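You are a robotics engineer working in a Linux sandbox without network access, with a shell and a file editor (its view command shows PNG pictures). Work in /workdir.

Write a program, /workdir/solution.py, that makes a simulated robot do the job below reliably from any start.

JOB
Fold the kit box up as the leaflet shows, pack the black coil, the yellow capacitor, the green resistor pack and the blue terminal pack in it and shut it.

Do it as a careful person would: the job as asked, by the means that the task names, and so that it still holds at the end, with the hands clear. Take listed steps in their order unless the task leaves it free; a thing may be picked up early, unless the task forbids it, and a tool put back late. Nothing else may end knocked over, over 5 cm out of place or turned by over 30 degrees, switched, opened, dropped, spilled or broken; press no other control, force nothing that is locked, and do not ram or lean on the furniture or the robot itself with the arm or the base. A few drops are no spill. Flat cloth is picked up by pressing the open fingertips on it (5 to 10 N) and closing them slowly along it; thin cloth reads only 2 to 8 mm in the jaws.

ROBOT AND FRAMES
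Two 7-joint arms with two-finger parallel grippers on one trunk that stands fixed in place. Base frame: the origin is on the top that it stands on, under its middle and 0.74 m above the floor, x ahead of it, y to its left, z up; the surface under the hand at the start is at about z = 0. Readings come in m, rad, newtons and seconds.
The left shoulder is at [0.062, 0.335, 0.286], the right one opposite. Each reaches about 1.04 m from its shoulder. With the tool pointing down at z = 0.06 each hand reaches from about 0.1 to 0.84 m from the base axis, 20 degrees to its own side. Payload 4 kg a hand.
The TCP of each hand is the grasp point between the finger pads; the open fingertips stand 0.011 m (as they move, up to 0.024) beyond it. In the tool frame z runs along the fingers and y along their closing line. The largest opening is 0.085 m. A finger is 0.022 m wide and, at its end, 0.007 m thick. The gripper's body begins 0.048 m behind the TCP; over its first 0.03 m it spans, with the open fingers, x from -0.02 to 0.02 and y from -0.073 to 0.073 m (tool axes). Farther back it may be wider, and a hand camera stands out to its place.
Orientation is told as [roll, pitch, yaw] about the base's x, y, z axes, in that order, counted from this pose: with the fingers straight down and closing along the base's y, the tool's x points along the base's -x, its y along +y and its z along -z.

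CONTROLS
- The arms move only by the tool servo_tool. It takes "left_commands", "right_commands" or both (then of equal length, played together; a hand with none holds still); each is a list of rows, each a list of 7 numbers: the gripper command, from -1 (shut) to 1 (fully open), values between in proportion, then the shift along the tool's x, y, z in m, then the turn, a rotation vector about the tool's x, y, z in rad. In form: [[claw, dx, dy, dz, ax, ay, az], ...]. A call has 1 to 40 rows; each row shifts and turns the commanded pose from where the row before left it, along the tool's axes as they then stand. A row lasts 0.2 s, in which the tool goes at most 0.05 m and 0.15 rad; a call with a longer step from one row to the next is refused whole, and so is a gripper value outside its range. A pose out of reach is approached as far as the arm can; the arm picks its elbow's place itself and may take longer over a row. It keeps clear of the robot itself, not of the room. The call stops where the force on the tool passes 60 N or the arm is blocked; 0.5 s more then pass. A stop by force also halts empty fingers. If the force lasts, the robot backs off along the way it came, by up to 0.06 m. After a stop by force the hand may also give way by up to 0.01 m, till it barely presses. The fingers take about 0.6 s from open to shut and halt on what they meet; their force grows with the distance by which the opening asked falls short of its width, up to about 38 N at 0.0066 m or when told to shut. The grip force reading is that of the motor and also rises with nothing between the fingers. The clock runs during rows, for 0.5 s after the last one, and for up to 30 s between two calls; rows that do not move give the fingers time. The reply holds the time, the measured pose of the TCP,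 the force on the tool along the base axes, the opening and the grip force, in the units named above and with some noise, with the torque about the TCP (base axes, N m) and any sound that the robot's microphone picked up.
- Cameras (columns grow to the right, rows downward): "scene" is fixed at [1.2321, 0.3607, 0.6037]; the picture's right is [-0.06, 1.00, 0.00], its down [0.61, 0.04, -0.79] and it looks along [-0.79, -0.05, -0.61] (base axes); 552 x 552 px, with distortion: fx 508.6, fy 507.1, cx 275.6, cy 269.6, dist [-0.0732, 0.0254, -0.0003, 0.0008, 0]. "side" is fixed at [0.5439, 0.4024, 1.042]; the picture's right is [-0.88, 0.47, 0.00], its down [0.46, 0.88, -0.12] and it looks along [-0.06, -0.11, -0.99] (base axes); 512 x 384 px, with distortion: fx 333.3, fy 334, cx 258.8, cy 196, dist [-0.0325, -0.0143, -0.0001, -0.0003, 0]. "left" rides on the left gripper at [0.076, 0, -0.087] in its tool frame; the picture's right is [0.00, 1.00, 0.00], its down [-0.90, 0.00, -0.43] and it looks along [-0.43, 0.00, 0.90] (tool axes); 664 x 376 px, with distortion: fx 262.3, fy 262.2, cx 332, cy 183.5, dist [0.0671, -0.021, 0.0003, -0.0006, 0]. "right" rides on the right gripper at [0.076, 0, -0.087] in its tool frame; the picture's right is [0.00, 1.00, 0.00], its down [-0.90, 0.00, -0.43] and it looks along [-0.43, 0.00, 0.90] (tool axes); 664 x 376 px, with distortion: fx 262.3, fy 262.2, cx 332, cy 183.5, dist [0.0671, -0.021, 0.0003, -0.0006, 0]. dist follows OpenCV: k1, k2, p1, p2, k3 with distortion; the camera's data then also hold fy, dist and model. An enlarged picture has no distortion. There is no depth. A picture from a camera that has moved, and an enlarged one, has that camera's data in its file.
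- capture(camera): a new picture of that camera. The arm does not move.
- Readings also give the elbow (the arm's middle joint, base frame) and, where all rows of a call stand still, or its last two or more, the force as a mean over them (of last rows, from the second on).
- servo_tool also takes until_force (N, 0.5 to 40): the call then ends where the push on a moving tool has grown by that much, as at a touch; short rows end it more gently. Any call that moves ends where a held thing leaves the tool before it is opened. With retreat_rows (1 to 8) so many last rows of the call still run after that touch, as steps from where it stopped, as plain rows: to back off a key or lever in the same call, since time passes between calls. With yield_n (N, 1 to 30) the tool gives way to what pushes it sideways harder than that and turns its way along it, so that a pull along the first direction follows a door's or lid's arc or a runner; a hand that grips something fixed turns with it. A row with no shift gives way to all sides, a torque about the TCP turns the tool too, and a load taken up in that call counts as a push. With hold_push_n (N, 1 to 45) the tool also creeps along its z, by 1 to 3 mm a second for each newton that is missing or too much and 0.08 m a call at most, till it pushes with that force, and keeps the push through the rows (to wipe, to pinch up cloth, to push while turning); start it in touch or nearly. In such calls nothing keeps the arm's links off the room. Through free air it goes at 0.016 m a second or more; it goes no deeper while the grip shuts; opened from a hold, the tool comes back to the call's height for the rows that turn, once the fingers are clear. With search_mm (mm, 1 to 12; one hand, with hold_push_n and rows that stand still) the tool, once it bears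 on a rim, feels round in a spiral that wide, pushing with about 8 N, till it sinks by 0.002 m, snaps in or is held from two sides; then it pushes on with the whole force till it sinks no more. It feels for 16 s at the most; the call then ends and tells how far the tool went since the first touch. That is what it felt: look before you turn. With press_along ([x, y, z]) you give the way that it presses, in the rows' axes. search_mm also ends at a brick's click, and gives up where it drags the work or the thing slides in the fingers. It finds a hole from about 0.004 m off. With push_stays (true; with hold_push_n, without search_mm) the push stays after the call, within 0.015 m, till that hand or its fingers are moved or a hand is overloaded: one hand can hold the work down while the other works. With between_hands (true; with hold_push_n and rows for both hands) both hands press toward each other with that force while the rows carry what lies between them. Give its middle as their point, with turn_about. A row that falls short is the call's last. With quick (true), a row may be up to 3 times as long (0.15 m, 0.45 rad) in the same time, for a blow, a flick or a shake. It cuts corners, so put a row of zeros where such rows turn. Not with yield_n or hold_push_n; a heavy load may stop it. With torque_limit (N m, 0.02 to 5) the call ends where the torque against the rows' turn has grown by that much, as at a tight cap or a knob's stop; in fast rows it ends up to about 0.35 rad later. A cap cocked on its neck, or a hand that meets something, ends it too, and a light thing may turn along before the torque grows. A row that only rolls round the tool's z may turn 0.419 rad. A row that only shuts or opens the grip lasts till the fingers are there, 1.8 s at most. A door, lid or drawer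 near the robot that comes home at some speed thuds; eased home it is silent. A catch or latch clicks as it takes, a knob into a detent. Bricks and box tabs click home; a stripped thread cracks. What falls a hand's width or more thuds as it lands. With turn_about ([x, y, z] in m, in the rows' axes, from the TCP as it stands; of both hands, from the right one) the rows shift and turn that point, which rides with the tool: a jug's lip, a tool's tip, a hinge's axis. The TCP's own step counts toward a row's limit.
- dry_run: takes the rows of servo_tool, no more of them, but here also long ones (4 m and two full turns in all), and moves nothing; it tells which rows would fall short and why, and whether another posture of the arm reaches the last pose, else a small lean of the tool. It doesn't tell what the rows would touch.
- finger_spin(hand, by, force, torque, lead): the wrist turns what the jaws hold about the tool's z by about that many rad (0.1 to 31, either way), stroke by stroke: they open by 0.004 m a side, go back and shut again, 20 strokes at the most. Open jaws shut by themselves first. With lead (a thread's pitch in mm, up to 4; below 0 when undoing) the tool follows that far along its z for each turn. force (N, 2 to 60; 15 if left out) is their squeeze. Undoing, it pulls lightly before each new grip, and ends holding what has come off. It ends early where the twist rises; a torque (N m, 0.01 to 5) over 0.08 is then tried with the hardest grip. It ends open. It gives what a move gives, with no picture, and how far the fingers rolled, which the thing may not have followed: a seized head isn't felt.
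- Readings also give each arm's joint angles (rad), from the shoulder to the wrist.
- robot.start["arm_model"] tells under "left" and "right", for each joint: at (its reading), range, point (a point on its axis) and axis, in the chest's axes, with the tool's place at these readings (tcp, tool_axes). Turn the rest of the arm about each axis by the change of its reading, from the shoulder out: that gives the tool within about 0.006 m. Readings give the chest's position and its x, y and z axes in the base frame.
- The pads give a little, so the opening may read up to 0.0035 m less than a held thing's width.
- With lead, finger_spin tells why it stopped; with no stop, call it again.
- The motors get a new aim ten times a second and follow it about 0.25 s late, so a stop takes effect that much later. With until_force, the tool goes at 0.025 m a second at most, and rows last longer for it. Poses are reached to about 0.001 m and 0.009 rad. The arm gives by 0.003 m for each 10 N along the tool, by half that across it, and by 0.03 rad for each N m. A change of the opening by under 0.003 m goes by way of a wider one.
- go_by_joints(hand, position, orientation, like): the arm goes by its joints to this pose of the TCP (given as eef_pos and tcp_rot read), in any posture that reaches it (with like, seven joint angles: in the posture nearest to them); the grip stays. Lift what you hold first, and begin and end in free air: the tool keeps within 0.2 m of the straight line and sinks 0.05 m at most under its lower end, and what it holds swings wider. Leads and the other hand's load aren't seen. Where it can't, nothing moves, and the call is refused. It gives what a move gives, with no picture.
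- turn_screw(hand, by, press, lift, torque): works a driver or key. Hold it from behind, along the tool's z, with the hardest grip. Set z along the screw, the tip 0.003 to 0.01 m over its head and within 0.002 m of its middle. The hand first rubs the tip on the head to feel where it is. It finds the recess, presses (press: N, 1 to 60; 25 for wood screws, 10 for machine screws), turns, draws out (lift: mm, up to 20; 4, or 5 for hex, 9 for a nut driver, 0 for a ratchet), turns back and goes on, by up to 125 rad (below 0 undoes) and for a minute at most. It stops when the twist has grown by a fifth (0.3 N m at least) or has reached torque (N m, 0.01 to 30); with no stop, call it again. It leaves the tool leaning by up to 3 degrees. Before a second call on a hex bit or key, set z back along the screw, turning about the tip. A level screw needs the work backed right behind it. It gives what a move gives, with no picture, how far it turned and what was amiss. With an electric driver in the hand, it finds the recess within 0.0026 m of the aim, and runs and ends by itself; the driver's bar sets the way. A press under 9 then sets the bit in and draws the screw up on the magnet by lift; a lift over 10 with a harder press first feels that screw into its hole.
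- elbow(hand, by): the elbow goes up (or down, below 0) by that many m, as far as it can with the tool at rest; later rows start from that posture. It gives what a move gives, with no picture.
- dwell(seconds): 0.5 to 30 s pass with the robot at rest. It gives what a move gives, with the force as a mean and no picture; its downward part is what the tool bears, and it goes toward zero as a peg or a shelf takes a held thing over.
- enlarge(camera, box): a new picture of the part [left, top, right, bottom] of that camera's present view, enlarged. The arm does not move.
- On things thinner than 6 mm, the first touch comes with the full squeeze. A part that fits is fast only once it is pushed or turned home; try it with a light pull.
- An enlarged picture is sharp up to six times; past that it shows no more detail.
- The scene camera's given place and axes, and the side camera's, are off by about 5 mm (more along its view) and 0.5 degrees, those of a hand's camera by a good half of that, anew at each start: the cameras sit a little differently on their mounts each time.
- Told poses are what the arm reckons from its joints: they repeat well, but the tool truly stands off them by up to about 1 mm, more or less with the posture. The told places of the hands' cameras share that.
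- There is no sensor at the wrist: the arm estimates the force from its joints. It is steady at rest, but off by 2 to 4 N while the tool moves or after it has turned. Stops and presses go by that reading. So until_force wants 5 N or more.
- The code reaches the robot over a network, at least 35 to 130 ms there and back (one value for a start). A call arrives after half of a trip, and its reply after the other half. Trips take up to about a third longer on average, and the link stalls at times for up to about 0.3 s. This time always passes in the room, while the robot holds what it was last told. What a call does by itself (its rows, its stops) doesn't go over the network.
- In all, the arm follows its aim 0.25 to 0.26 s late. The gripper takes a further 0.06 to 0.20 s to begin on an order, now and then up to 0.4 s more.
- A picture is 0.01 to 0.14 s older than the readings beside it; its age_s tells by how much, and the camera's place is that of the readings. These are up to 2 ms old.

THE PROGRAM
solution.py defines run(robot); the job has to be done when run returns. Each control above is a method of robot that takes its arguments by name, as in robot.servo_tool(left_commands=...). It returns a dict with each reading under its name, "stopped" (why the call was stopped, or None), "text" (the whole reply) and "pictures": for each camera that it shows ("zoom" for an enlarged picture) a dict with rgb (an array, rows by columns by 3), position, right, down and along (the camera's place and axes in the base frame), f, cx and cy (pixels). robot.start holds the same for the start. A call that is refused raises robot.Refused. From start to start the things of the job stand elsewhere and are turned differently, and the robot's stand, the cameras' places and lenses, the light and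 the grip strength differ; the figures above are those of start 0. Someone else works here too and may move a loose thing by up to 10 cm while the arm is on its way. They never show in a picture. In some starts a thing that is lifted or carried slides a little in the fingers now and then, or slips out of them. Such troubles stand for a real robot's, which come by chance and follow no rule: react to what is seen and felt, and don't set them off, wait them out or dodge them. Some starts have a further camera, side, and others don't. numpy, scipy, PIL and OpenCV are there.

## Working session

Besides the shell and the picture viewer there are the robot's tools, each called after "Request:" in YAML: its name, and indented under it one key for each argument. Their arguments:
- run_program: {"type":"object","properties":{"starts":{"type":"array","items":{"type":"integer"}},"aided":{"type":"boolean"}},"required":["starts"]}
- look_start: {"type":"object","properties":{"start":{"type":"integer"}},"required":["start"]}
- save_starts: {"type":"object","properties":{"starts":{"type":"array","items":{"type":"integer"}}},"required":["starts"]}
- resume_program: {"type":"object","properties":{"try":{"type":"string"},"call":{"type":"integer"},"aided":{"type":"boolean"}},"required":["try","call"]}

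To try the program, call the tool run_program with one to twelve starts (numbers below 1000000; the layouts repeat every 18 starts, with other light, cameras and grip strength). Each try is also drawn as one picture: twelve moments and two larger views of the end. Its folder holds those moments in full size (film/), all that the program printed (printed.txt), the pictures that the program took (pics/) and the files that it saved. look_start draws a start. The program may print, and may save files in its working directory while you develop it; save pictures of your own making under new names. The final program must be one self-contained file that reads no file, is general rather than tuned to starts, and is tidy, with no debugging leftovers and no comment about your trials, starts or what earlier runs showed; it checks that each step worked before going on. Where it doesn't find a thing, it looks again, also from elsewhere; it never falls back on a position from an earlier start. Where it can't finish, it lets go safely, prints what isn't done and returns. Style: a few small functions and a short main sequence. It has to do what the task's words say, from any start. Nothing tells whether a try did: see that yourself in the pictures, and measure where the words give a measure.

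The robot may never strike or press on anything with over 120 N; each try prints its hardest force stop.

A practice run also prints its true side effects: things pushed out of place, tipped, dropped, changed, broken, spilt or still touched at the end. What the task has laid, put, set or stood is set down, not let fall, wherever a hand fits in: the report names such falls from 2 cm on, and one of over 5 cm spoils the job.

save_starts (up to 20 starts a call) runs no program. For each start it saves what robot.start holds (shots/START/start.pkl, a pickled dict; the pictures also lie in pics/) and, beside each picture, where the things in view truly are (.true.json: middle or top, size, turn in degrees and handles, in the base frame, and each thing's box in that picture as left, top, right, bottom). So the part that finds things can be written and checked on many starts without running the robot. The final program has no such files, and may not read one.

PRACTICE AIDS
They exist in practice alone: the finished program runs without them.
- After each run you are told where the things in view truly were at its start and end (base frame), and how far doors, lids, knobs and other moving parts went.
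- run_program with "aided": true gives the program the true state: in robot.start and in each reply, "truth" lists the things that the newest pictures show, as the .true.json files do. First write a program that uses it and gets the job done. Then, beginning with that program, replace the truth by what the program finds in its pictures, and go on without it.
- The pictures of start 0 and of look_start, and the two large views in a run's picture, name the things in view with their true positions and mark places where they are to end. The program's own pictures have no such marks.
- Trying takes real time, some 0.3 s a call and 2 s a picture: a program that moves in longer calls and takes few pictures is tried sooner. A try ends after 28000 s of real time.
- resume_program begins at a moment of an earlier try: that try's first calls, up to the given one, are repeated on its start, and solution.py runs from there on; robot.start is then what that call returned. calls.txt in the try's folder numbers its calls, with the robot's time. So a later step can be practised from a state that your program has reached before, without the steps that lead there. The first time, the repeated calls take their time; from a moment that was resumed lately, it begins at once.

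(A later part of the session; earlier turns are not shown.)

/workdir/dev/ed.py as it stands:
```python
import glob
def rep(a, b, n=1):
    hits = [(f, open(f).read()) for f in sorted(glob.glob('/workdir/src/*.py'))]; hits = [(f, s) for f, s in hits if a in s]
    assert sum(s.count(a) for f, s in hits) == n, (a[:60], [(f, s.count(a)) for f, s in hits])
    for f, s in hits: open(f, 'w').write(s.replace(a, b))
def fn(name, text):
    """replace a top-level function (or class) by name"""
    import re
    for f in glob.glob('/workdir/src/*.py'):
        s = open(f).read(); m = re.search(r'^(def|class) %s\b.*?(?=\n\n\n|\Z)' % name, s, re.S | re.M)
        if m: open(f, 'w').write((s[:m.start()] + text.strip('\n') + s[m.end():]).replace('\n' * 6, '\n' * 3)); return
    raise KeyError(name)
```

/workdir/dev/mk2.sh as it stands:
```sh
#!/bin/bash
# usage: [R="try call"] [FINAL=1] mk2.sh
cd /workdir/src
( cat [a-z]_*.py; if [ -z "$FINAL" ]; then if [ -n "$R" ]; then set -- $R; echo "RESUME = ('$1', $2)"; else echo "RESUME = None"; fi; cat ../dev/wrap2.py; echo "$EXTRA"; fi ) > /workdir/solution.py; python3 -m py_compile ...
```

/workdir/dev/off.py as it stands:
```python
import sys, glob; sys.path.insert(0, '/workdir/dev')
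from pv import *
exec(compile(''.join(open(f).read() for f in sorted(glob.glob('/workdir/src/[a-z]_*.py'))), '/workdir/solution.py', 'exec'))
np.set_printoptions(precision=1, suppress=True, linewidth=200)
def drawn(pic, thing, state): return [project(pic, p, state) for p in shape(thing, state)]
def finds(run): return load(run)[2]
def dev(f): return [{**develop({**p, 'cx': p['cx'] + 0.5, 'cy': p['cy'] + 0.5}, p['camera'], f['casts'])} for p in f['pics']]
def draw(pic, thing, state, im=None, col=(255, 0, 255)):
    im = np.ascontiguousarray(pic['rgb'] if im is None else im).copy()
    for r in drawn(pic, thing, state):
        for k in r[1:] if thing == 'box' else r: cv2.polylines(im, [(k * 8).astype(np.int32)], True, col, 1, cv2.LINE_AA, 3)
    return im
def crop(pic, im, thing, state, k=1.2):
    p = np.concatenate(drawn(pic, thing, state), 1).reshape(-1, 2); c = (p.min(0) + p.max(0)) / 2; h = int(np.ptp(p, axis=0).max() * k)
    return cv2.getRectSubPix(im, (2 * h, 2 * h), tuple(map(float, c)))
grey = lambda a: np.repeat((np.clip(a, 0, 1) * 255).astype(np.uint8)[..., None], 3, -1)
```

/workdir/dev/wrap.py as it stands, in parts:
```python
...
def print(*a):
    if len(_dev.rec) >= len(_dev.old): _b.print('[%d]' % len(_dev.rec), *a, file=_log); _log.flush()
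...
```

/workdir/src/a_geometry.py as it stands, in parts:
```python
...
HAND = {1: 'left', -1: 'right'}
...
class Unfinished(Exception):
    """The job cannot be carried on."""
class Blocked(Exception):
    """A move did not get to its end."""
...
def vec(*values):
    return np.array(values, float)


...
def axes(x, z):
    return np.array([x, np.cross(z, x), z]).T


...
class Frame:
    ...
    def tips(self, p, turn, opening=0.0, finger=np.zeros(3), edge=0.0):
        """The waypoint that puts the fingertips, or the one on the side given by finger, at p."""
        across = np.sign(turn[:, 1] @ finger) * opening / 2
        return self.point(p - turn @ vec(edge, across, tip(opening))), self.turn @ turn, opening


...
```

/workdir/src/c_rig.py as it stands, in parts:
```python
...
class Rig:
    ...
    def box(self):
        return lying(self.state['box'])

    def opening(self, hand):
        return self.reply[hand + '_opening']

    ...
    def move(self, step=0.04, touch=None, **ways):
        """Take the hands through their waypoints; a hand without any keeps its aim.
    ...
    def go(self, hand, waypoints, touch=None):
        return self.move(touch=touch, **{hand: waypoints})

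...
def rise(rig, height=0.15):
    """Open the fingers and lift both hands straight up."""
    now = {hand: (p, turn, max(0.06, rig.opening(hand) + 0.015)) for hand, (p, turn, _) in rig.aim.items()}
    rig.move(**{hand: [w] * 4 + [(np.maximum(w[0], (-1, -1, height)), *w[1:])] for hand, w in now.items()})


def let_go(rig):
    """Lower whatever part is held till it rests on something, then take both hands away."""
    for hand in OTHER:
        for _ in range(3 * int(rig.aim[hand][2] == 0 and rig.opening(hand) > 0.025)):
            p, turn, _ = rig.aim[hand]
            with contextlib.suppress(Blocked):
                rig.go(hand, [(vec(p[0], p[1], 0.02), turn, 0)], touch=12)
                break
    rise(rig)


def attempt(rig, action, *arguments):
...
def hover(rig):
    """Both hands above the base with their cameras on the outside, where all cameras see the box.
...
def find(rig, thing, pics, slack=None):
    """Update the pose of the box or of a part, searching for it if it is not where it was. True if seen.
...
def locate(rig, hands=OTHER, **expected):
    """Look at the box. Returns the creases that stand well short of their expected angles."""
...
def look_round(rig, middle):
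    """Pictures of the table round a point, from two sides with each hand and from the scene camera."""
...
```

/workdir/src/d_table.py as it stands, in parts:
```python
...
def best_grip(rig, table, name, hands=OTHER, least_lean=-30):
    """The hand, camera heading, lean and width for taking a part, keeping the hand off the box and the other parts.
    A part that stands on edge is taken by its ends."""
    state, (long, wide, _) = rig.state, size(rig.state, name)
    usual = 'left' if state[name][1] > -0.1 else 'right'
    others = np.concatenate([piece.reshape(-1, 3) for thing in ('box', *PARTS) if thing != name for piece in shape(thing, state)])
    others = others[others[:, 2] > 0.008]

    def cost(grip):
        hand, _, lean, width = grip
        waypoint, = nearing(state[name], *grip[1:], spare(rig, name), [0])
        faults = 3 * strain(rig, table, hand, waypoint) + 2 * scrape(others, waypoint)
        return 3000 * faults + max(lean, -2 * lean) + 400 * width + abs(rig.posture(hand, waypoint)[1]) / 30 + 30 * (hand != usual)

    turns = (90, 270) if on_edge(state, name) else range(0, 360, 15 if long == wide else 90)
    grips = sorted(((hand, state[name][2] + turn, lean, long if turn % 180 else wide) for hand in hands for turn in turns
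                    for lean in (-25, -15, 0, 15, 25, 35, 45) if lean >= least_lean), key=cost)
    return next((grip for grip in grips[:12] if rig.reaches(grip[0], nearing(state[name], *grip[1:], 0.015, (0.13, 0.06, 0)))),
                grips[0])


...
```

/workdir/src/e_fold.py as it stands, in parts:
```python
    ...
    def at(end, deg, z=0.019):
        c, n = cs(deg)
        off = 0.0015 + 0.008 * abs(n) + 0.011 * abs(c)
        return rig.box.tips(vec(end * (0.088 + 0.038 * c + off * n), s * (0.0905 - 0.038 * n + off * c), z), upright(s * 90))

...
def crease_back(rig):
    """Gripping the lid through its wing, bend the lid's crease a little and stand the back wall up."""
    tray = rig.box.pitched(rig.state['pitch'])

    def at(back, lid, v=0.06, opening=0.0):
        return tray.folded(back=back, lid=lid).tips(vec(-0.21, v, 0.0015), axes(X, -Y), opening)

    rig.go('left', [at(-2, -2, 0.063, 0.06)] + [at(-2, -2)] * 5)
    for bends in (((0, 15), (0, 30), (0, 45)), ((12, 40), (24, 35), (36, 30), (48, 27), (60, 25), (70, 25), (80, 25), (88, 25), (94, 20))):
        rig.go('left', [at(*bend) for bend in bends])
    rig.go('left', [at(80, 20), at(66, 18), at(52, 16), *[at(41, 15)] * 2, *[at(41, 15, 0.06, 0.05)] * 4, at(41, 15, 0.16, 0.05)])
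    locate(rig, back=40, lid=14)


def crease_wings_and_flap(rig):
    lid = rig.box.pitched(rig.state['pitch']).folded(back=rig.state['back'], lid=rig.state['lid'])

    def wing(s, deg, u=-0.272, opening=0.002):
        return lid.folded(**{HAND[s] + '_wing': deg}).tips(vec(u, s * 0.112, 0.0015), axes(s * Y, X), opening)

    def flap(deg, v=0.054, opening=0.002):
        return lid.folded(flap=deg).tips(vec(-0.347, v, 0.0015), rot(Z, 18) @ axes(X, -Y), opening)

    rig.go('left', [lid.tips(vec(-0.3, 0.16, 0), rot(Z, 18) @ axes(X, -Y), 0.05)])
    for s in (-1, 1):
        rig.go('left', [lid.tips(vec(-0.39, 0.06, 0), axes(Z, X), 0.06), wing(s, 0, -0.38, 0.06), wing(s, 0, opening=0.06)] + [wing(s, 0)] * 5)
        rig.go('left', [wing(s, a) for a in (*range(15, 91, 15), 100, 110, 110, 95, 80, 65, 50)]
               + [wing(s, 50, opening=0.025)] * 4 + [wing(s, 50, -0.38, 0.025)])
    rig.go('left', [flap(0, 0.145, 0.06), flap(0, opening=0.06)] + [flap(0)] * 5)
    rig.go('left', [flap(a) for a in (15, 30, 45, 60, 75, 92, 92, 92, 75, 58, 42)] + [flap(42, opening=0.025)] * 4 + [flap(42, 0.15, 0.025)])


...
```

```bash
cd /workdir/src; PYTHONPATH=../dev python3 - <<'E'
from ed import *
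rep('''    rig.go('left', [at(-2, -2, 0.063, 0.06)] + [at(-2, -2)] * 5)
''', '''    sagging = rig.state['back'] - 2, rig.state['lid'] - 2
    rig.go('left', [at(*sagging, v, 0.06) for v in (0.18, 0.063)] + [at(*sagging)] * 5)
''')
rep('''    locate(rig, back=40, lid=14)
''', '''    if 'back' in locate(rig, back=40, lid=14):
        raise Blocked('the back wall did not bend')
''')
rep('''        rig.go('left', [lid.tips(vec(-0.39, 0.06, 0), axes(Z, X), 0.06), wing(s, 0, -0.38, 0.06), wing(s, 0, opening=0.06)] + [wing(s, 0)] * 5)
''', '''        bent = rig.state[HAND[s] + '_wing'] / 2
        rig.go('left', [lid.tips(vec(-0.39, 0.06, 0), axes(Z, X), 0.06), wing(s, bent, -0.38, 0.06), wing(s, bent, opening=0.06)]
               + [wing(s, bent)] * 5)
''')
rep('''    rig.go('left', [flap(0, 0.145, 0.06), flap(0, opening=0.06)] + [flap(0)] * 5)
''', '''    bent = rig.state['flap'] / 2
    rig.go('left', [flap(bent, 0.145, 0.06), flap(bent, opening=0.06)] + [flap(bent)] * 5)
''')
rep('grips[:12]', 'grips[:40]')
fn('rise', '''def rise(rig, height=0.15, ahead=0.0):
    """Open the fingers and lift both hands."""
    now = {hand: (p, turn, max(0.06, rig.opening(hand) + 0.015)) for hand, (p, turn, _) in rig.aim.items()}
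    rig.move(**{hand: [w] * 4 + [(np.maximum(w[0] + ahead * X, (-1, -1, height)), *w[1:])] for hand, w in now.items()})
''')
fn('attempt', '''def recover(rig):
    """Let go and bring the hands back above the box, moving them away from the robot if they are stuck."""
    for ahead in (0, 0.06, 0.06):
        with contextlib.suppress(Blocked):
            let_go(rig, ahead)
            find(rig, 'box', look_round(rig, rig.box.origin))
            return hover(rig)
    raise Unfinished('the arms are stuck')


def attempt(rig, action, *arguments):
    """Carry out an action, which may be blocked, and end with the hands above the box."""
    try:
        action(rig, *arguments)
        hover(rig)
    except Blocked as reason:
        print(f'{action.__name__} was broken off: {reason}')
        recover(rig)
''')
rep('def let_go(rig):', 'def let_go(rig, ahead=0.0):')
rep('''                break
    rise(rig)
''', '''                break
    rise(rig, ahead=ahead)
''')
E
cd ..; R="065_start410 228" dev/mk2.sh
```

```text
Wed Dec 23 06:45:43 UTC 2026
```

Request:
resume_program:
  try: "065_start410"
  call: 228
  aided: true

```text
start 410: the program ran to its end; ended at 693 s after 148 calls; force stops 0; side effects: none; picture: runs/066_start410/film.png
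truly, at the start (base frame, m): kit box middle [0.225, 0.102, 0.002], turned -4.0 degrees; black coil middle [0.195, -0.278, 0.011], turned 140.0 degrees; kit box inside top [0.225, 0.104, 0.003], turned -4.0 degrees; yellow capacitor middle [0.032, -0.225, 0.011], turned -175.0 degrees; green resistor pack middle [0.287, -0.277, 0.009], turned -53.0 degrees; blue terminal pack middle [0.049, -0.144, 0.011], turned -24.0 degrees; kit box right front ear middle [0.329, -0.023, 0.002], turned to -0.0 degrees (shut 90.0, open 0.0); kit box right side middle [0.337, 0.094, 0.002], turned to 0.0 degrees (shut 90.0, open 0.0); kit box front wall middle [0.217, -0.015, 0.002], turned to -0.0 degrees (shut 90.0, open 0.0); kit box wall top middle [0.215, -0.044, 0.002], turned to -0.0 degrees (shut 90.0, open 0.0); kit box inner wall middle [0.213, -0.072, 0.002], turned to 0.0 degrees (shut 90.0, open 0.0); kit box right back ear middle [0.344, 0.211, 0.002], turned to 0.0 degrees (shut 90.0, open 0.0); kit box left front ear middle [0.105, -0.008, 0.002], turned to -0.0 degrees (shut 90.0, open 0.0); kit box back wall middle [0.233, 0.219, 0.002], turned to -0.0 degrees (shut 90.0, open 0.0); kit box left side middle [0.113, 0.109, 0.002], turned to 0.0 degrees (shut 90.0, open 0.0); kit box right lid wing middle [0.342, 0.327, 0.002], turned to 0.0 degrees (shut 90.0, open 0.0)
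truly, at the end (base frame, m): kit box middle [0.318, 0.016, 0.002], turned 55.0 degrees; black coil middle [0.308, 0.072, 0.014], turned 38.0 degrees; yellow capacitor middle [0.327, -0.039, 0.014], turned 99.0 degrees; green resistor pack middle [0.272, 0.009, 0.012], turned 9.0 degrees; blue terminal pack middle [0.368, 0.026, 0.014], turned -170.0 degrees; kit box wall top middle [0.39, -0.036, 0.053], turned to 81.4 degrees (shut 90.0, open 0.0); kit box right lid wing middle [0.363, 0.085, 0.033], turned to 87.8 degrees (shut 90.0, open 0.0); kit box left front ear middle [0.356, -0.083, 0.027], turned to 89.6 degrees (shut 90.0, open 0.0); kit box left lid wing middle [0.267, -0.05, 0.033], turned to 87.8 degrees (shut 90.0, open 0.0); kit box right side middle [0.368, 0.086, 0.027], turned to 89.2 degrees (shut 90.0, open 0.0); kit box left side middle [0.267, -0.055, 0.027], turned to 89.2 degrees (shut 90.0, open 0.0); kit box lid middle [0.312, 0.02, 0.053], turned to 92.0 degrees (shut 90.0, open 0.0); kit box lid flap middle [0.383, -0.031, 0.032], turned to 87.7 degrees (shut 90.0, open 0.0); kit box right back ear middle [0.28, 0.114, 0.027], turned to 89.9 degrees (shut 90.0, open 0.0); kit box inner wall middle [0.387, -0.033, 0.028], turned to 97.7 degrees (shut 90.0, open 0.0); kit box front wall middle [0.392, -0.038, 0.027], turned to 89.5 degrees (shut 90.0, open 0.0)
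truly, parts that move: kit box right front ear turns from 90 (shut) to 0 (open) degrees: -0 at the start, -12.9 to 112.3 on the way, 89.6 at the end; kit box right side turns from 90 (shut) to 0 (open) degrees: 0 at the start, -0.1 to 90.3 on the way, 89.2 at the end; kit box front wall turns from 90 (shut) to 0 (open) degrees: -0 at the start, -0 to 91.2 on the way, 89.5 at the end; kit box wall top turns from 90 (shut) to 0 (open) degrees: -0 at the start, -0.1 to 96.7 on the way, 81.4 at the end; kit box inner wall turns from 90 (shut) to 0 (open) degrees: 0 at the start, 0 to 108.5 on the way, 97.7 at the end; kit box right back ear turns from 90 (shut) to 0 (open) degrees: 0 at the start, -12.8 to 90 on the way, 89.9 at the end; kit box left front ear turns from 90 (shut) to 0 (open) degrees: -0 at the start, -14.8 to 108 on the way, 89.6 at the end; kit box back wall turns from 90 (shut) to 0 (open) degrees: -0 at the start, -6.6 to 90.5 on the way, 87.7 at the end
```

```bash
cd /workdir; dev/mk2.sh; cat dev/sum.py tmp/el.py
```

```text
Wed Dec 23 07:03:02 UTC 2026
import sys,os,re,glob,collections; sys.path.insert(0,'/workdir/dev')
from off import *
for d in sorted(sum([glob.glob(f'/workdir/runs/{a}_*') for a in sys.argv[1:]],[])):
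    run=os.path.basename(d).replace('start',''); s,rec,F=load(run); T=F[-1]['T']; L=open(d+'/log.txt').read()
    print(run,'L%d'%(int(run[4:])%18),end=' ')
    if 'box' in T:
        B=lying(T['box'][:3]); print(*['%s(%d,%d,%d)'%(n[:2]+n[2],*B.local(T[n][:3])[:2]*1000,T[n][3]*1000+.5) for n in PARTS],*['%.0f'%T.get(k,-1) for k in ('back','lid','left_wing','right_wing','flap','top','inner')])
    rows=re.findall(r'\[(\d+)\] \d+s (\w+:\d+) L\d+ F(\S+) R\d+ F(\S+)',L)
    big=sorted(((max(length(vec(*map(float,f.split(',')))) for f in r[2:]),r[0],r[1]) for r in rows),reverse=True)[:3]
    c=collections.Counter(r[1] for r in rows)
    print('    F',*['%.0f@%s[%s]'%(f,w,n) for f,n,w in big],'| slides',c['slide:24'],'carries',sum(v for k,v in c.items() if k[:5]=='carry'),'looks',c['look_round:8'],'pinned',c['pinned:2'],'wall',c['wall:2'],'tips',c['tip_tray:3'],'shuts',c['tuck_wings:10'])
    for l in [l for l in L.split('\n') if re.search(r'STOP|reach|REFUSED|see box.*LOST|thud|crack|Error',l)][:5]: print('     ',l[:210])
    lf=re.findall(r'leafl\([^)]*\)',L)
    if len(lf)>1: print('     ',lf)
import sys,os,re,glob; sys.path.insert(0,'/workdir/dev')
from off import *
for d in sorted(sum([glob.glob(f'/workdir/runs/{a}_*') for a in sys.argv[1:]],[])):
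    run=os.path.basename(d).replace('start',''); s,rec,F=load(run); L=open(d+'/log.txt').read()
    who=dict((int(n),w) for n,w in re.findall(r'\[(\d+)\] \d+s (\w+):\d+',L)); best={}
    for n,(nm,k,r) in enumerate(rec,1):
        if n in who and not isinstance(r,str):
            for h in ('left','right'):
                z=r[h+'_elbow'][2]; key=h[0]+':'+who[n]
                if z<best.get(key,(9,))[0]: best[key]=(z,np.degrees(r[h+'_joint angles'][3]))
            if r.get('stopped') and 'held thing' in r['stopped'] and who[n]=='carry': print('      ',n,len(k['left_commands']),r['stopped'][:150],np.round(r['left_eef_pos'],3).tolist(),r.get('heard'))
    b=[f['now']['box'] for f in F if f['who']=='tip_tray'][0]
    print(run,'L%d'%(int(run[4:])%18),'%.3f %.3f %.0f'%tuple(b),*['%s %.0f/%.0f'%(k,v[0]*1000,v[1]) for k,v in sorted(best.items(),key=lambda a:a[1]) if k[2:8]!='crease'][:4])
```

Request:
run_program:
  starts: [431,449,417,435,414,423,446,424]
  aided: true

```text
start 431: the program ran to its end; ended at 508 s after 294 calls; force stops 0; side effects: none; picture: runs/067_start431/film.png
truly, at the start (base frame, m): kit box middle [0.5, 0.187, 0.002], turned 58.0 degrees; black coil middle [0.738, 0.192, 0.011], turned -125.0 degrees; kit box inside top [0.499, 0.188, 0.003], turned 58.0 degrees; yellow capacitor middle [0.818, 0.229, 0.011], turned -68.0 degrees; green resistor pack middle [0.761, 0.088, 0.009], turned -79.0 degrees; blue terminal pack middle [0.835, 0.062, 0.011], turned 114.0 degrees; leaflet middle [0.34, -0.135, 0.133], turned -164.0 degrees; kit box right back ear middle [0.459, 0.343, 0.002], turned to 0.0 degrees (shut 90.0, open 0.0); kit box left side middle [0.442, 0.091, 0.002], turned to 0.0 degrees (shut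 90.0, open 0.0); kit box right lid wing middle [0.355, 0.395, 0.002], turned to 0.0 degrees (shut 90.0, open 0.0); kit box right side middle [0.559, 0.282, 0.002], turned to 0.0 degrees (shut 90.0, open 0.0); kit box left front ear middle [0.542, 0.03, 0.002], turned to -0.0 degrees (shut 90.0, open 0.0); kit box left back ear middle [0.342, 0.152, 0.002], turned to 0.0 degrees (shut 90.0, open 0.0); kit box back wall middle [0.4, 0.248, 0.002], turned to -0.0 degrees (shut 90.0, open 0.0); kit box lid middle [0.305, 0.306, 0.002], turned to 0.0 degrees (shut 90.0, open 0.0); kit box right front ear middle [0.659, 0.221, 0.002], turned to -0.0 degrees (shut 90.0, open 0.0)
truly, at the end (base frame, m): kit box middle [0.46, 0.216, 0.002], turned 90.0 degrees; black coil middle [0.42, 0.255, 0.014], turned -165.0 degrees; kit box inside top [0.459, 0.216, 0.003], turned 90.0 degrees; yellow capacitor middle [0.5, 0.177, 0.014], turned -134.0 degrees; green resistor pack middle [0.425, 0.182, 0.012], turned 45.0 degrees; blue terminal pack middle [0.494, 0.251, 0.014], turned -135.0 degrees; kit box right lid wing middle [0.457, 0.299, 0.033], turned to 87.8 degrees (shut 90.0, open 0.0); kit box left lid wing middle [0.458, 0.133, 0.033], turned to 87.8 degrees (shut 90.0, open 0.0); kit box right side middle [0.46, 0.303, 0.027], turned to 89.2 degrees (shut 90.0, open 0.0); kit box left side middle [0.461, 0.129, 0.027], turned to 89.2 degrees (shut 90.0, open 0.0); kit box lid middle [0.454, 0.216, 0.053], turned to 91.4 degrees (shut 90.0, open 0.0); kit box left back ear middle [0.372, 0.157, 0.027], turned to 90.2 degrees (shut 90.0, open 0.0); kit box right back ear middle [0.372, 0.274, 0.027], turned to 90.2 degrees (shut 90.0, open 0.0); kit box right front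 ear middle [0.549, 0.274, 0.027], turned to 89.6 degrees (shut 90.0, open 0.0); kit box left front ear middle [0.549, 0.159, 0.027], turned to 89.6 degrees (shut 90.0, open 0.0); kit box wall top middle [0.549, 0.216, 0.053], turned to 81.5 degrees (shut 90.0, open 0.0)
truly, parts that move: kit box right back ear turns from 90 (shut) to 0 (open) degrees: 0 at the start, -11 to 90.2 on the way, 90.2 at the end; kit box left side turns from 90 (shut) to 0 (open) degrees: 0 at the start, 0 to 90.2 on the way, 89.2 at the end; kit box right lid wing turns from 90 (shut) to 0 (open) degrees: 0 at the start, 0 to 114.6 on the way, 87.8 at the end; kit box right side turns from 90 (shut) to 0 (open) degrees: 0 at the start, 0 to 90.5 on the way, 89.2 at the end; kit box left front ear turns from 90 (shut) to 0 (open) degrees: -0 at the start, -10.5 to 105.6 on the way, 89.6 at the end; kit box left back ear turns from 90 (shut) to 0 (open) degrees: 0 at the start, -10.5 to 90.2 on the way, 90.2 at the end; kit box back wall turns from 90 (shut) to 0 (open) degrees: -0 at the start, -6.6 to 90.5 on the way, 88.4 at the end; kit box lid turns from 90 (shut) to 0 (open) degrees: 0 at the start, -0.1 to 91.4 on the way, 91.4 at the end

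start 449: the program ran to its end; ended at 531 s after 314 calls; force stops 0; side effects: none; picture: runs/067_start449/film.png
truly, at the start (base frame, m): kit box middle [0.5, 0.187, 0.002], turned 58.0 degrees; black coil middle [0.738, 0.192, 0.011], turned -125.0 degrees; kit box inside top [0.499, 0.188, 0.003], turned 58.0 degrees; yellow capacitor middle [0.818, 0.229, 0.011], turned -68.0 degrees; green resistor pack middle [0.761, 0.088, 0.009], turned -79.0 degrees; blue terminal pack middle [0.835, 0.062, 0.011], turned 114.0 degrees; leaflet middle [0.34, -0.135, 0.133], turned -164.0 degrees; kit box right back ear middle [0.459, 0.343, 0.002], turned to 0.0 degrees (shut 90.0, open 0.0); kit box right side middle [0.559, 0.282, 0.002], turned to 0.0 degrees (shut 90.0, open 0.0); kit box right lid wing middle [0.355, 0.395, 0.002], turned to 0.0 degrees (shut 90.0, open 0.0); kit box left front ear middle [0.542, 0.03, 0.002], turned to -0.0 degrees (shut 90.0, open 0.0); kit box back wall middle [0.4, 0.248, 0.002], turned to -0.0 degrees (shut 90.0, open 0.0); kit box left side middle [0.442, 0.091, 0.002], turned to 0.0 degrees (shut 90.0, open 0.0); kit box lid middle [0.305, 0.306, 0.002], turned to 0.0 degrees (shut 90.0, open 0.0); kit box right front ear middle [0.659, 0.221, 0.002], turned to -0.0 degrees (shut 90.0, open 0.0); kit box left back ear middle [0.342, 0.152, 0.002], turned to 0.0 degrees (shut 90.0, open 0.0)
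truly, at the end (base frame, m): kit box middle [0.478, 0.236, 0.002], turned 88.0 degrees; black coil middle [0.442, 0.275, 0.014], turned -165.0 degrees; kit box inside top [0.477, 0.236, 0.003], turned 88.0 degrees; yellow capacitor middle [0.518, 0.194, 0.014], turned -137.0 degrees; green resistor pack middle [0.442, 0.207, 0.012], turned 42.0 degrees; blue terminal pack middle [0.515, 0.27, 0.014], turned -137.0 degrees; kit box right lid wing middle [0.478, 0.319, 0.033], turned to 87.8 degrees (shut 90.0, open 0.0); kit box left lid wing middle [0.472, 0.154, 0.033], turned to 87.8 degrees (shut 90.0, open 0.0); kit box right side middle [0.481, 0.323, 0.027], turned to 89.2 degrees (shut 90.0, open 0.0); kit box left side middle [0.476, 0.15, 0.027], turned to 89.2 degrees (shut 90.0, open 0.0); kit box lid middle [0.471, 0.237, 0.053], turned to 92.4 degrees (shut 90.0, open 0.0); kit box right back ear middle [0.392, 0.298, 0.027], turned to 89.7 degrees (shut 90.0, open 0.0); kit box left back ear middle [0.388, 0.181, 0.027], turned to 89.7 degrees (shut 90.0, open 0.0); kit box right front ear middle [0.569, 0.291, 0.027], turned to 89.6 degrees (shut 90.0, open 0.0); kit box wall top middle [0.567, 0.233, 0.053], turned to 83.3 degrees (shut 90.0, open 0.0); kit box left front ear middle [0.565, 0.176, 0.027], turned to 89.6 degrees (shut 90.0, open 0.0)
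truly, parts that move: kit box right back ear turns from 90 (shut) to 0 (open) degrees: 0 at the start, -9.9 to 90 on the way, 89.7 at the end; kit box right side turns from 90 (shut) to 0 (open) degrees: 0 at the start, 0 to 90 on the way, 89.2 at the end; kit box right lid wing turns from 90 (shut) to 0 (open) degrees: 0 at the start, -0.2 to 119.3 on the way, 87.8 at the end; kit box left front ear turns from 90 (shut) to 0 (open) degrees: -0 at the start, -9.9 to 108.1 on the way, 89.6 at the end; kit box back wall turns from 90 (shut) to 0 (open) degrees: -0 at the start, -7.3 to 90.5 on the way, 87.6 at the end; kit box left side turns from 90 (shut) to 0 (open) degrees: 0 at the start, 0 to 90.4 on the way, 89.2 at the end; kit box lid turns from 90 (shut) to 0 (open) degrees: 0 at the start, -0.1 to 92.4 on the way, 92.4 at the end; kit box right front ear turns from 90 (shut) to 0 (open) degrees: -0 at the start, -9.9 to 113.9 on the way, 89.6 at the end

start 417: the program ran to its end; ended at 490 s after 289 calls; force stops 0; side effects: none; picture: runs/067_start417/film.png
truly, at the start (base frame, m): kit box middle [0.424, 0.256, 0.002], turned 94.0 degrees; black coil middle [0.76, 0.326, 0.011], turned 74.0 degrees; kit box inside top [0.423, 0.256, 0.003], turned 94.0 degrees; yellow capacitor middle [0.835, 0.236, 0.011], turned 94.0 degrees; green resistor pack middle [0.581, 0.018, 0.009], turned 162.0 degrees; blue terminal pack middle [0.763, 0.163, 0.011], turned 13.0 degrees; leaflet middle [0.37, -0.169, 0.133], turned -165.0 degrees; kit box right side middle [0.416, 0.368, 0.002], turned to 0.0 degrees (shut 90.0, open 0.0); kit box right front ear middle [0.533, 0.376, 0.002], turned to -0.0 degrees (shut 90.0, open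 0.0); kit box left back ear middle [0.316, 0.135, 0.002], turned to 0.0 degrees (shut 90.0, open 0.0); kit box left side middle [0.433, 0.144, 0.002], turned to 0.0 degrees (shut 90.0, open 0.0); kit box front wall middle [0.541, 0.265, 0.002], turned to -0.0 degrees (shut 90.0, open 0.0); kit box right back ear middle [0.299, 0.359, 0.002], turned to 0.0 degrees (shut 90.0, open 0.0); kit box wall top middle [0.57, 0.267, 0.002], turned to -0.0 degrees (shut 90.0, open 0.0); kit box left lid wing middle [0.2, 0.137, 0.002], turned to 0.0 degrees (shut 90.0, open 0.0); kit box inner wall middle [0.598, 0.269, 0.002], turned to 0.0 degrees (shut 90.0, open 0.0)
truly, at the end (base frame, m): kit box middle [0.448, 0.19, 0.002], turned 86.0 degrees; black coil middle [0.411, 0.232, 0.014], turned 27.0 degrees; kit box inside top [0.446, 0.19, 0.003], turned 86.0 degrees; yellow capacitor middle [0.485, 0.148, 0.014], turned 41.0 degrees; green resistor pack middle [0.411, 0.16, 0.012], turned -139.0 degrees; blue terminal pack middle [0.485, 0.224, 0.014], turned 41.0 degrees; kit box left lid wing middle [0.441, 0.107, 0.032], turned to 87.8 degrees (shut 90.0, open 0.0); kit box right lid wing middle [0.451, 0.273, 0.032], turned to 87.8 degrees (shut 90.0, open 0.0); kit box right side middle [0.453, 0.277, 0.027], turned to 89.2 degrees (shut 90.0, open 0.0); kit box left side middle [0.442, 0.103, 0.027], turned to 89.2 degrees (shut 90.0, open 0.0); kit box lid middle [0.443, 0.19, 0.052], turned to 90.4 degrees (shut 90.0, open 0.0); kit box left back ear middle [0.356, 0.137, 0.027], turned to 89.6 degrees (shut 90.0, open 0.0); kit box right front ear middle [0.54, 0.242, 0.027], turned to 89.6 degrees (shut 90.0, open 0.0); kit box left front ear middle [0.532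, 0.127, 0.027], turned to 89.6 degrees (shut 90.0, open 0.0); kit box right back ear middle [0.363, 0.254, 0.027], turned to 89.6 degrees (shut 90.0, open 0.0); kit box wall top middle [0.536, 0.184, 0.053], turned to 82.1 degrees (shut 90.0, open 0.0)
truly, parts that move: kit box right side turns from 90 (shut) to 0 (open) degrees: 0 at the start, 0 to 90.3 on the way, 89.2 at the end; kit box right front ear turns from 90 (shut) to 0 (open) degrees: -0 at the start, -11.1 to 110.9 on the way, 89.6 at the end; kit box left back ear turns from 90 (shut) to 0 (open) degrees: 0 at the start, -10.4 to 90 on the way, 89.6 at the end; kit box left side turns from 90 (shut) to 0 (open) degrees: 0 at the start, 0 to 90.2 on the way, 89.2 at the end; kit box front wall turns from 90 (shut) to 0 (open) degrees: -0 at the start, -0 to 91.3 on the way, 89.5 at the end; kit box right back ear turns from 90 (shut) to 0 (open) degrees: 0 at the start, -11.1 to 90.1 on the way, 89.6 at the end; kit box wall top turns from 90 (shut) to 0 (open) degrees: -0 at the start, -0 to 96.5 on the way, 82.1 at the end; kit box left lid wing turns from 90 (shut) to 0 (open) degrees: 0 at the start, -0.2 to 109.9 on the way, 87.8 at the end
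pack was broken off: the black coil slipped out

start 435: the program ran to its end; ended at 457 s after 261 calls; force stops 0; side effects: none; picture: runs/067_start435/film.png
truly, at the start (base frame, m): kit box middle [0.424, 0.256, 0.002], turned 94.0 degrees; black coil middle [0.76, 0.326, 0.011], turned 74.0 degrees; kit box inside top [0.423, 0.256, 0.003], turned 94.0 degrees; yellow capacitor middle [0.835, 0.236, 0.011], turned 94.0 degrees; green resistor pack middle [0.581, 0.018, 0.009], turned 162.0 degrees; blue terminal pack middle [0.763, 0.163, 0.011], turned 13.0 degrees; leaflet middle [0.371, -0.175, 0.133], turned -164.0 degrees; kit box right side middle [0.416, 0.368, 0.002], turned to 0.0 degrees (shut 90.0, open 0.0); kit box right front ear middle [0.533, 0.376, 0.002], turned to -0.0 degrees (shut 90.0, open 0.0); kit box front wall middle [0.541, 0.265, 0.002], turned to -0.0 degrees (shut 90.0, open 0.0); kit box right back ear middle [0.299, 0.359, 0.002], turned to 0.0 degrees (shut 90.0, open 0.0); kit box back wall middle [0.307, 0.247, 0.002], turned to -0.0 degrees (shut 90.0, open 0.0); kit box wall top middle [0.57, 0.267, 0.002], turned to -0.0 degrees (shut 90.0, open 0.0); kit box inner wall middle [0.598, 0.269, 0.002], turned to 0.0 degrees (shut 90.0, open 0.0); kit box left side middle [0.433, 0.144, 0.002], turned to 0.0 degrees (shut 90.0, open 0.0); kit box left front ear middle [0.55, 0.153, 0.002], turned to -0.0 degrees (shut 90.0, open 0.0)
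truly, at the end (base frame, m): kit box middle [0.465, 0.201, 0.002], turned 89.0 degrees; black coil middle [0.425, 0.242, 0.014], turned 27.0 degrees; kit box inside top [0.463, 0.201, 0.003], turned 89.0 degrees; yellow capacitor middle [0.504, 0.162, 0.014], turned 44.0 degrees; green resistor pack middle [0.43, 0.17, 0.012], turned -136.0 degrees; blue terminal pack middle [0.499, 0.236, 0.014], turned 45.0 degrees; kit box right lid wing middle [0.463, 0.284, 0.033], turned to 87.8 degrees (shut 90.0, open 0.0); kit box left lid wing middle [0.461, 0.119, 0.033], turned to 87.8 degrees (shut 90.0, open 0.0); kit box right side middle [0.466, 0.288, 0.027], turned to 89.2 degrees (shut 90.0, open 0.0); kit box left side middle [0.464, 0.114, 0.027], turned to 89.2 degrees (shut 90.0, open 0.0); kit box lid middle [0.459, 0.201, 0.053], turned to 91.2 degrees (shut 90.0, open 0.0); kit box right front ear middle [0.554, 0.258, 0.027], turned to 89.6 degrees (shut 90.0, open 0.0); kit box left back ear middle [0.376, 0.144, 0.027], turned to 89.6 degrees (shut 90.0, open 0.0); kit box right back ear middle [0.377, 0.261, 0.027], turned to 89.6 degrees (shut 90.0, open 0.0); kit box wall top middle [0.553, 0.2, 0.053], turned to 81.2 degrees (shut 90.0, open 0.0); kit box left front ear middle [0.552, 0.143, 0.027], turned to 89.6 degrees (shut 90.0, open 0.0)
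truly, parts that move: kit box right side turns from 90 (shut) to 0 (open) degrees: 0 at the start, 0 to 90 on the way, 89.2 at the end; kit box right front ear turns from 90 (shut) to 0 (open) degrees: -0 at the start, -10.9 to 111.1 on the way, 89.6 at the end; kit box front wall turns from 90 (shut) to 0 (open) degrees: -0 at the start, -0 to 91 on the way, 89.5 at the end; kit box right back ear turns from 90 (shut) to 0 (open) degrees: 0 at the start, -10.9 to 90.1 on the way, 89.6 at the end; kit box back wall turns from 90 (shut) to 0 (open) degrees: -0 at the start, -7 to 90.5 on the way, 88.5 at the end; kit box wall top turns from 90 (shut) to 0 (open) degrees: -0 at the start, -0 to 96.5 on the way, 81.2 at the end; kit box inner wall turns from 90 (shut) to 0 (open) degrees: 0 at the start, 0 to 107.8 on the way, 97.9 at the end; kit box left side turns from 90 (shut) to 0 (open) degrees: 0 at the start, 0 to 90.2 on the way, 89.2 at the end

start 414: the program ran to its end; ended at 490 s after 293 calls; force stops 0; side effects: none; picture: runs/067_start414/film.png
truly, at the start (base frame, m): kit box middle [0.441, 0.256, 0.002], turned 79.0 degrees; black coil middle [0.754, 0.173, 0.011], turned 13.0 degrees; kit box inside top [0.439, 0.256, 0.003], turned 79.0 degrees; yellow capacitor middle [0.563, 0.056, 0.011], turned 18.0 degrees; green resistor pack middle [0.832, 0.217, 0.009], turned -118.0 degrees; blue terminal pack middle [0.732, 0.311, 0.011], turned -125.0 degrees; leaflet middle [0.285, -0.081, 0.133], turned 171.0 degrees; kit box right side middle [0.461, 0.366, 0.002], turned to -0.0 degrees (shut 90.0, open 0.0); kit box right back ear middle [0.346, 0.387, 0.002], turned to 0.0 degrees (shut 90.0, open 0.0); kit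 box left side middle [0.42, 0.146, 0.002], turned to 0.0 degrees (shut 90.0, open 0.0); kit box right front ear middle [0.577, 0.344, 0.002], turned to -0.0 degrees (shut 90.0, open 0.0); kit box back wall middle [0.325, 0.277, 0.002], turned to -0.0 degrees (shut 90.0, open 0.0); kit box left back ear middle [0.305, 0.167, 0.002], turned to 0.0 degrees (shut 90.0, open 0.0); kit box left front ear middle [0.536, 0.124, 0.002], turned to -0.0 degrees (shut 90.0, open 0.0); kit box right lid wing middle [0.231, 0.399, 0.002], turned to 0.0 degrees (shut 90.0, open 0.0); kit box front wall middle [0.556, 0.234, 0.002], turned to -0.0 degrees (shut 90.0, open 0.0)
truly, at the end (base frame, m): kit box middle [0.471, 0.21, 0.002], turned 88.0 degrees; black coil middle [0.432, 0.251, 0.014], turned -17.0 degrees; kit box inside top [0.469, 0.211, 0.003], turned 88.0 degrees; yellow capacitor middle [0.509, 0.169, 0.014], turned -46.0 degrees; green resistor pack middle [0.437, 0.18, 0.012], turned -47.0 degrees; blue terminal pack middle [0.505, 0.244, 0.014], turned -137.0 degrees; kit box right lid wing middle [0.471, 0.293, 0.032], turned to 87.8 degrees (shut 90.0, open 0.0); kit box left lid wing middle [0.465, 0.128, 0.032], turned to 87.8 degrees (shut 90.0, open 0.0); kit box right side middle [0.474, 0.297, 0.027], turned to 89.2 degrees (shut 90.0, open 0.0); kit box left side middle [0.468, 0.124, 0.027], turned to 89.2 degrees (shut 90.0, open 0.0); kit box lid middle [0.464, 0.211, 0.052], turned to 91.8 degrees (shut 90.0, open 0.0); kit box right back ear middle [0.385, 0.272, 0.027], turned to 89.8 degrees (shut 90.0, open 0.0); kit box left back ear middle [0.381, 0.155, 0.027], turned to 89.8 degrees (shut 90.0, open 0.0); kit box right front ear middle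 [0.561, 0.265, 0.027], turned to 89.6 degrees (shut 90.0, open 0.0); kit box left front ear middle [0.557, 0.15, 0.027], turned to 89.6 degrees (shut 90.0, open 0.0); kit box wall top middle [0.559, 0.207, 0.053], turned to 81.5 degrees (shut 90.0, open 0.0)
truly, parts that move: kit box right side turns from 90 (shut) to 0 (open) degrees: -0 at the start, -0 to 90.5 on the way, 89.2 at the end; kit box right back ear turns from 90 (shut) to 0 (open) degrees: 0 at the start, -10.6 to 90.1 on the way, 89.8 at the end; kit box left side turns from 90 (shut) to 0 (open) degrees: 0 at the start, 0 to 90.6 on the way, 89.2 at the end; kit box right front ear turns from 90 (shut) to 0 (open) degrees: -0 at the start, -10.6 to 112.5 on the way, 89.6 at the end; kit box back wall turns from 90 (shut) to 0 (open) degrees: -0 at the start, -6.5 to 90.5 on the way, 88.2 at the end; kit box left back ear turns from 90 (shut) to 0 (open) degrees: 0 at the start, -10.1 to 90 on the way, 89.8 at the end; kit box left front ear turns from 90 (shut) to 0 (open) degrees: -0 at the start, -10.1 to 106 on the way, 89.6 at the end; kit box right lid wing turns from 90 (shut) to 0 (open) degrees: 0 at the start, -0.3 to 111.4 on the way, 87.8 at the end

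start 423: the program ran to its end; ended at 457 s after 273 calls; force stops 0; side effects: none; picture: runs/067_start423/film.png
truly, at the start (base frame, m): kit box middle [0.309, 0.172, 0.002], turned 78.0 degrees; black coil middle [0.683, 0.205, 0.011], turned 141.0 degrees; kit box inside top [0.307, 0.172, 0.003], turned 78.0 degrees; yellow capacitor middle [0.596, 0.213, 0.011], turned 49.0 degrees; green resistor pack middle [0.788, 0.245, 0.009], turned 19.0 degrees; blue terminal pack middle [0.797, 0.158, 0.011], turned 137.0 degrees; leaflet middle [0.403, -0.103, 0.133], turned 179.0 degrees; kit box right front ear middle [0.447, 0.257, 0.002], turned to -0.0 degrees (shut 90.0, open 0.0); kit box right side middle [0.332, 0.281, 0.002], turned to 0.0 degrees (shut 90.0, open 0.0); kit box left front ear middle [0.401, 0.038, 0.002], turned to -0.0 degrees (shut 90.0, open 0.0); kit box left side middle [0.286, 0.062, 0.002], turned to 0.0 degrees (shut 90.0, open 0.0); kit box front wall middle [0.424, 0.147, 0.002], turned to -0.0 degrees (shut 90.0, open 0.0); kit box wall top middle [0.452, 0.141, 0.002], turned to -0.0 degrees (shut 90.0, open 0.0); kit box inner wall middle [0.48, 0.135, 0.002], turned to 0.0 degrees (shut 90.0, open 0.0); kit box right back ear middle [0.218, 0.305, 0.002], turned to 0.0 degrees (shut 90.0, open 0.0); kit box left back ear middle [0.172, 0.086, 0.002], turned to 0.0 degrees (shut 90.0, open 0.0)
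truly, at the end (base frame, m): kit box middle [0.457, 0.208, 0.002], turned 91.0 degrees; black coil middle [0.418, 0.245, 0.014], turned 91.0 degrees; kit box inside top [0.455, 0.208, 0.003], turned 91.0 degrees; yellow capacitor middle [0.497, 0.167, 0.014], turned -44.0 degrees; green resistor pack middle [0.424, 0.175, 0.012], turned 46.0 degrees; blue terminal pack middle [0.491, 0.244, 0.014], turned -134.0 degrees; kit box right lid wing middle [0.452, 0.291, 0.033], turned to 87.8 degrees (shut 90.0, open 0.0); kit box left lid wing middle [0.456, 0.126, 0.033], turned to 87.8 degrees (shut 90.0, open 0.0); kit box right side middle [0.455, 0.295, 0.027], turned to 89.2 degrees (shut 90.0, open 0.0); kit box left side middle [0.459, 0.122, 0.027], turned to 89.2 degrees (shut 90.0, open 0.0); kit box lid middle [0.45, 0.208, 0.053], turned to 91.7 degrees (shut 90.0, open 0.0); kit box right back ear middle [0.367, 0.265, 0.027], turned to 89.4 degrees (shut 90.0, open 0.0); kit box left back ear middle [0.37, 0.148, 0.027], turned to 89.4 degrees (shut 90.0, open 0.0); kit box right front ear middle [0.544, 0.268, 0.027], turned to 89.6 degrees (shut 90.0, open 0.0); kit box wall top middle [0.546, 0.21, 0.053], turned to 81.1 degrees (shut 90.0, open 0.0); kit box left front ear middle [0.547, 0.153, 0.027], turned to 89.6 degrees (shut 90.0, open 0.0)
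truly, parts that move: kit box right front ear turns from 90 (shut) to 0 (open) degrees: -0 at the start, -10.8 to 114.7 on the way, 89.6 at the end; kit box right side turns from 90 (shut) to 0 (open) degrees: 0 at the start, 0 to 90.7 on the way, 89.2 at the end; kit box left front ear turns from 90 (shut) to 0 (open) degrees: -0 at the start, -9.3 to 108.7 on the way, 89.6 at the end; kit box left side turns from 90 (shut) to 0 (open) degrees: 0 at the start, 0 to 90.1 on the way, 89.2 at the end; kit box front wall turns from 90 (shut) to 0 (open) degrees: -0 at the start, -0 to 91.2 on the way, 89.5 at the end; kit box wall top turns from 90 (shut) to 0 (open) degrees: -0 at the start, -0 to 97.1 on the way, 81.1 at the end; kit box inner wall turns from 90 (shut) to 0 (open) degrees: 0 at the start, 0 to 109.6 on the way, 98 at the end; kit box right back ear turns from 90 (shut) to 0 (open) degrees: 0 at the start, -10.8 to 90.1 on the way, 89.4 at the end

start 446: the program ran to its end; ended at 364 s after 169 calls; force stops 0; side effects: none; picture: runs/067_start446/film.png
truly, at the start (base frame, m): kit box middle [0.225, 0.102, 0.002], turned -4.0 degrees; black coil middle [0.195, -0.278, 0.011], turned 140.0 degrees; kit box inside top [0.225, 0.104, 0.003], turned -4.0 degrees; yellow capacitor middle [0.032, -0.225, 0.011], turned -174.0 degrees; green resistor pack middle [0.287, -0.277, 0.009], turned -53.0 degrees; blue terminal pack middle [0.049, -0.144, 0.011], turned -24.0 degrees; kit box right front ear middle [0.329, -0.023, 0.002], turned to -0.0 degrees (shut 90.0, open 0.0); kit box right side middle [0.337, 0.094, 0.002], turned to 0.0 degrees (shut 90.0, open 0.0); kit box wall top middle [0.215, -0.044, 0.002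], turned to -0.0 degrees (shut 90.0, open 0.0); kit box front wall middle [0.217, -0.015, 0.002], turned to -0.0 degrees (shut 90.0, open 0.0); kit box inner wall middle [0.213, -0.072, 0.002], turned to 0.0 degrees (shut 90.0, open 0.0); kit box right back ear middle [0.344, 0.211, 0.002], turned to 0.0 degrees (shut 90.0, open 0.0); kit box left front ear middle [0.105, -0.008, 0.002], turned to -0.0 degrees (shut 90.0, open 0.0); kit box back wall middle [0.233, 0.219, 0.002], turned to -0.0 degrees (shut 90.0, open 0.0); kit box left side middle [0.113, 0.109, 0.002], turned to 0.0 degrees (shut 90.0, open 0.0)
truly, at the end (base frame, m): kit box middle [0.308, 0.017, 0.002], turned 53.0 degrees; black coil middle [0.195, -0.278, 0.011], turned 140.0 degrees; kit box inside top [0.307, 0.018, 0.003], turned 53.0 degrees; yellow capacitor middle [0.032, -0.225, 0.011], turned -174.0 degrees; green resistor pack middle [0.329, -0.404, 0.009], turned -60.0 degrees; blue terminal pack middle [0.049, -0.144, 0.011], turned -24.0 degrees; kit box wall top middle [0.379, -0.037, 0.053], turned to 83.6 degrees (shut 90.0, open 0.0); kit box left front ear middle [0.344, -0.083, 0.028], turned to 89.6 degrees (shut 90.0, open 0.0); kit box right side middle [0.361, 0.086, 0.027], turned to 88.9 degrees (shut 90.0, open 0.0); kit box right lid wing middle [0.217, 0.205, 0.103], turned to 50.4 degrees (shut 90.0, open 0.0); kit box left side middle [0.256, -0.053, 0.027], turned to 88.9 degrees (shut 90.0, open 0.0); kit box inner wall middle [0.376, -0.034, 0.028], turned to 95.5 degrees (shut 90.0, open 0.0); kit box front wall middle [0.381, -0.039, 0.027], turned to 89.5 degrees (shut 90.0, open 0.0); kit box right back ear middle [0.271, 0.118, 0.028], turned to 84.4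 degrees (shut 90.0, open 0.0); kit box right front ear middle [0.413, 0.009, 0.028], turned to 89.6 degrees (shut 90.0, open 0.0); kit box lid middle [0.152, 0.134, 0.09], turned to 16.1 degrees (shut 90.0, open 0.0)
truly, parts that move: kit box right front ear turns from 90 (shut) to 0 (open) degrees: -0 at the start, -13.3 to 112.2 on the way, 89.6 at the end; kit box right side turns from 90 (shut) to 0 (open) degrees: 0 at the start, -0.1 to 90.2 on the way, 88.9 at the end; kit box wall top turns from 90 (shut) to 0 (open) degrees: -0 at the start, -0 to 96.7 on the way, 83.6 at the end; kit box front wall turns from 90 (shut) to 0 (open) degrees: -0 at the start, -0.1 to 91.2 on the way, 89.5 at the end; kit box inner wall turns from 90 (shut) to 0 (open) degrees: 0 at the start, 0 to 108.1 on the way, 95.5 at the end; kit box right back ear turns from 90 (shut) to 0 (open) degrees: 0 at the start, -13.3 to 90.1 on the way, 84.4 at the end; kit box left front ear turns from 90 (shut) to 0 (open) degrees: -0 at the start, -15.9 to 108.7 on the way, 89.6 at the end; kit box back wall turns from 90 (shut) to 0 (open) degrees: -0 at the start, -7.6 to 33.6 on the way, 30.5 at the end
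crease_lid was broken off: the right hand cannot reach
Stopped: the box is not in sight. Not done: crease the lid, pack the parts, shut the box.

start 424: the program ran to its end; ended at 560 s after 324 calls; force stops 0; side effects: none; picture: runs/067_start424/film.png
truly, at the start (base frame, m): kit box middle [0.361, 0.112, 0.002], turned -72.0 degrees; black coil middle [0.572, 0.338, 0.011], turned 161.0 degrees; kit box inside top [0.362, 0.112, 0.003], turned -72.0 degrees; yellow capacitor middle [0.795, 0.232, 0.011], turned -164.0 degrees; green resistor pack middle [0.812, 0.023, 0.009], turned 164.0 degrees; blue terminal pack middle [0.712, 0.323, 0.011], turned 0.0 degrees; kit box right side middle [0.395, 0.005, 0.002], turned to 0.0 degrees (shut 90.0, open 0.0); leaflet middle [0.419, -0.223, 0.133], turned 173.0 degrees; kit box right front ear middle [0.284, -0.031, 0.002], turned to -0.0 degrees (shut 90.0, open 0.0); kit box left lid wing middle [0.55, 0.281, 0.002], turned to 0.0 degrees (shut 90.0, open 0.0); kit box right back ear middle [0.506, 0.042, 0.002], turned to 0.0 degrees (shut 90.0, open 0.0); kit box front wall middle [0.249, 0.075, 0.002], turned to -0.0 degrees (shut 90.0, open 0.0); kit box left back ear middle [0.437, 0.254, 0.002], turned to 0.0 degrees (shut 90.0, open 0.0); kit box wall top middle [0.222, 0.066, 0.002], turned to -0.0 degrees (shut 90.0, open 0.0); kit box back wall middle [0.472, 0.148, 0.002], turned to -0.0 degrees (shut 90.0, open 0.0); kit box inner wall middle [0.195, 0.058, 0.002], turned to 0.0 degrees (shut 90.0, open 0.0)
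truly, at the end (base frame, m): kit box middle [0.462, 0.167, 0.002], turned 85.0 degrees; black coil middle [0.428, 0.21, 0.014], turned 115.0 degrees; kit box inside top [0.461, 0.167, 0.003], turned 85.0 degrees; yellow capacitor middle [0.501, 0.121, 0.014], turned 129.0 degrees; green resistor pack middle [0.427, 0.136, 0.012], turned -141.0 degrees; blue terminal pack middle [0.502, 0.197, 0.014], turned 40.0 degrees; kit box right lid wing middle [0.466, 0.249, 0.032], turned to 87.8 degrees (shut 90.0, open 0.0); kit box left lid wing middle [0.451, 0.085, 0.032], turned to 87.8 degrees (shut 90.0, open 0.0); kit box right side middle [0.47, 0.253, 0.027], turned to 89.3 degrees (shut 90.0, open 0.0); kit box left side middle [0.454, 0.08, 0.027], turned to 89.3 degrees (shut 90.0, open 0.0); kit box lid middle [0.455, 0.167, 0.052], turned to 92.4 degrees (shut 90.0, open 0.0); kit box left back ear middle [0.369, 0.117, 0.027], turned to 89.9 degrees (shut 90.0, open 0.0); kit box right back ear middle [0.38, 0.233, 0.027], turned to 89.9 degrees (shut 90.0, open 0.0); kit box right front ear middle [0.556, 0.216, 0.027], turned to 89.6 degrees (shut 90.0, open 0.0); kit box left front ear middle [0.545, 0.101, 0.027], turned to 89.6 degrees (shut 90.0, open 0.0); kit box wall top middle [0.55, 0.158, 0.053], turned to 82.3 degrees (shut 90.0, open 0.0)
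truly, parts that move: kit box right side turns from 90 (shut) to 0 (open) degrees: 0 at the start, 0 to 90.3 on the way, 89.3 at the end; kit box right front ear turns from 90 (shut) to 0 (open) degrees: -0 at the start, -10.6 to 115.9 on the way, 89.6 at the end; kit box left lid wing turns from 90 (shut) to 0 (open) degrees: 0 at the start, -0.1 to 101.5 on the way, 87.8 at the end; kit box right back ear turns from 90 (shut) to 0 (open) degrees: 0 at the start, -10.5 to 90.1 on the way, 89.9 at the end; kit box front wall turns from 90 (shut) to 0 (open) degrees: -0 at the start, -0 to 91.2 on the way, 89.5 at the end; kit box left back ear turns from 90 (shut) to 0 (open) degrees: 0 at the start, -10.8 to 90 on the way, 89.9 at the end; kit box wall top turns from 90 (shut) to 0 (open) degrees: -0 at the start, -0 to 96.8 on the way, 82.3 at the end; kit box back wall turns from 90 (shut) to 0 (open) degrees: -0 at the start, -6.4 to 90.5 on the way, 87.8 at the end
```

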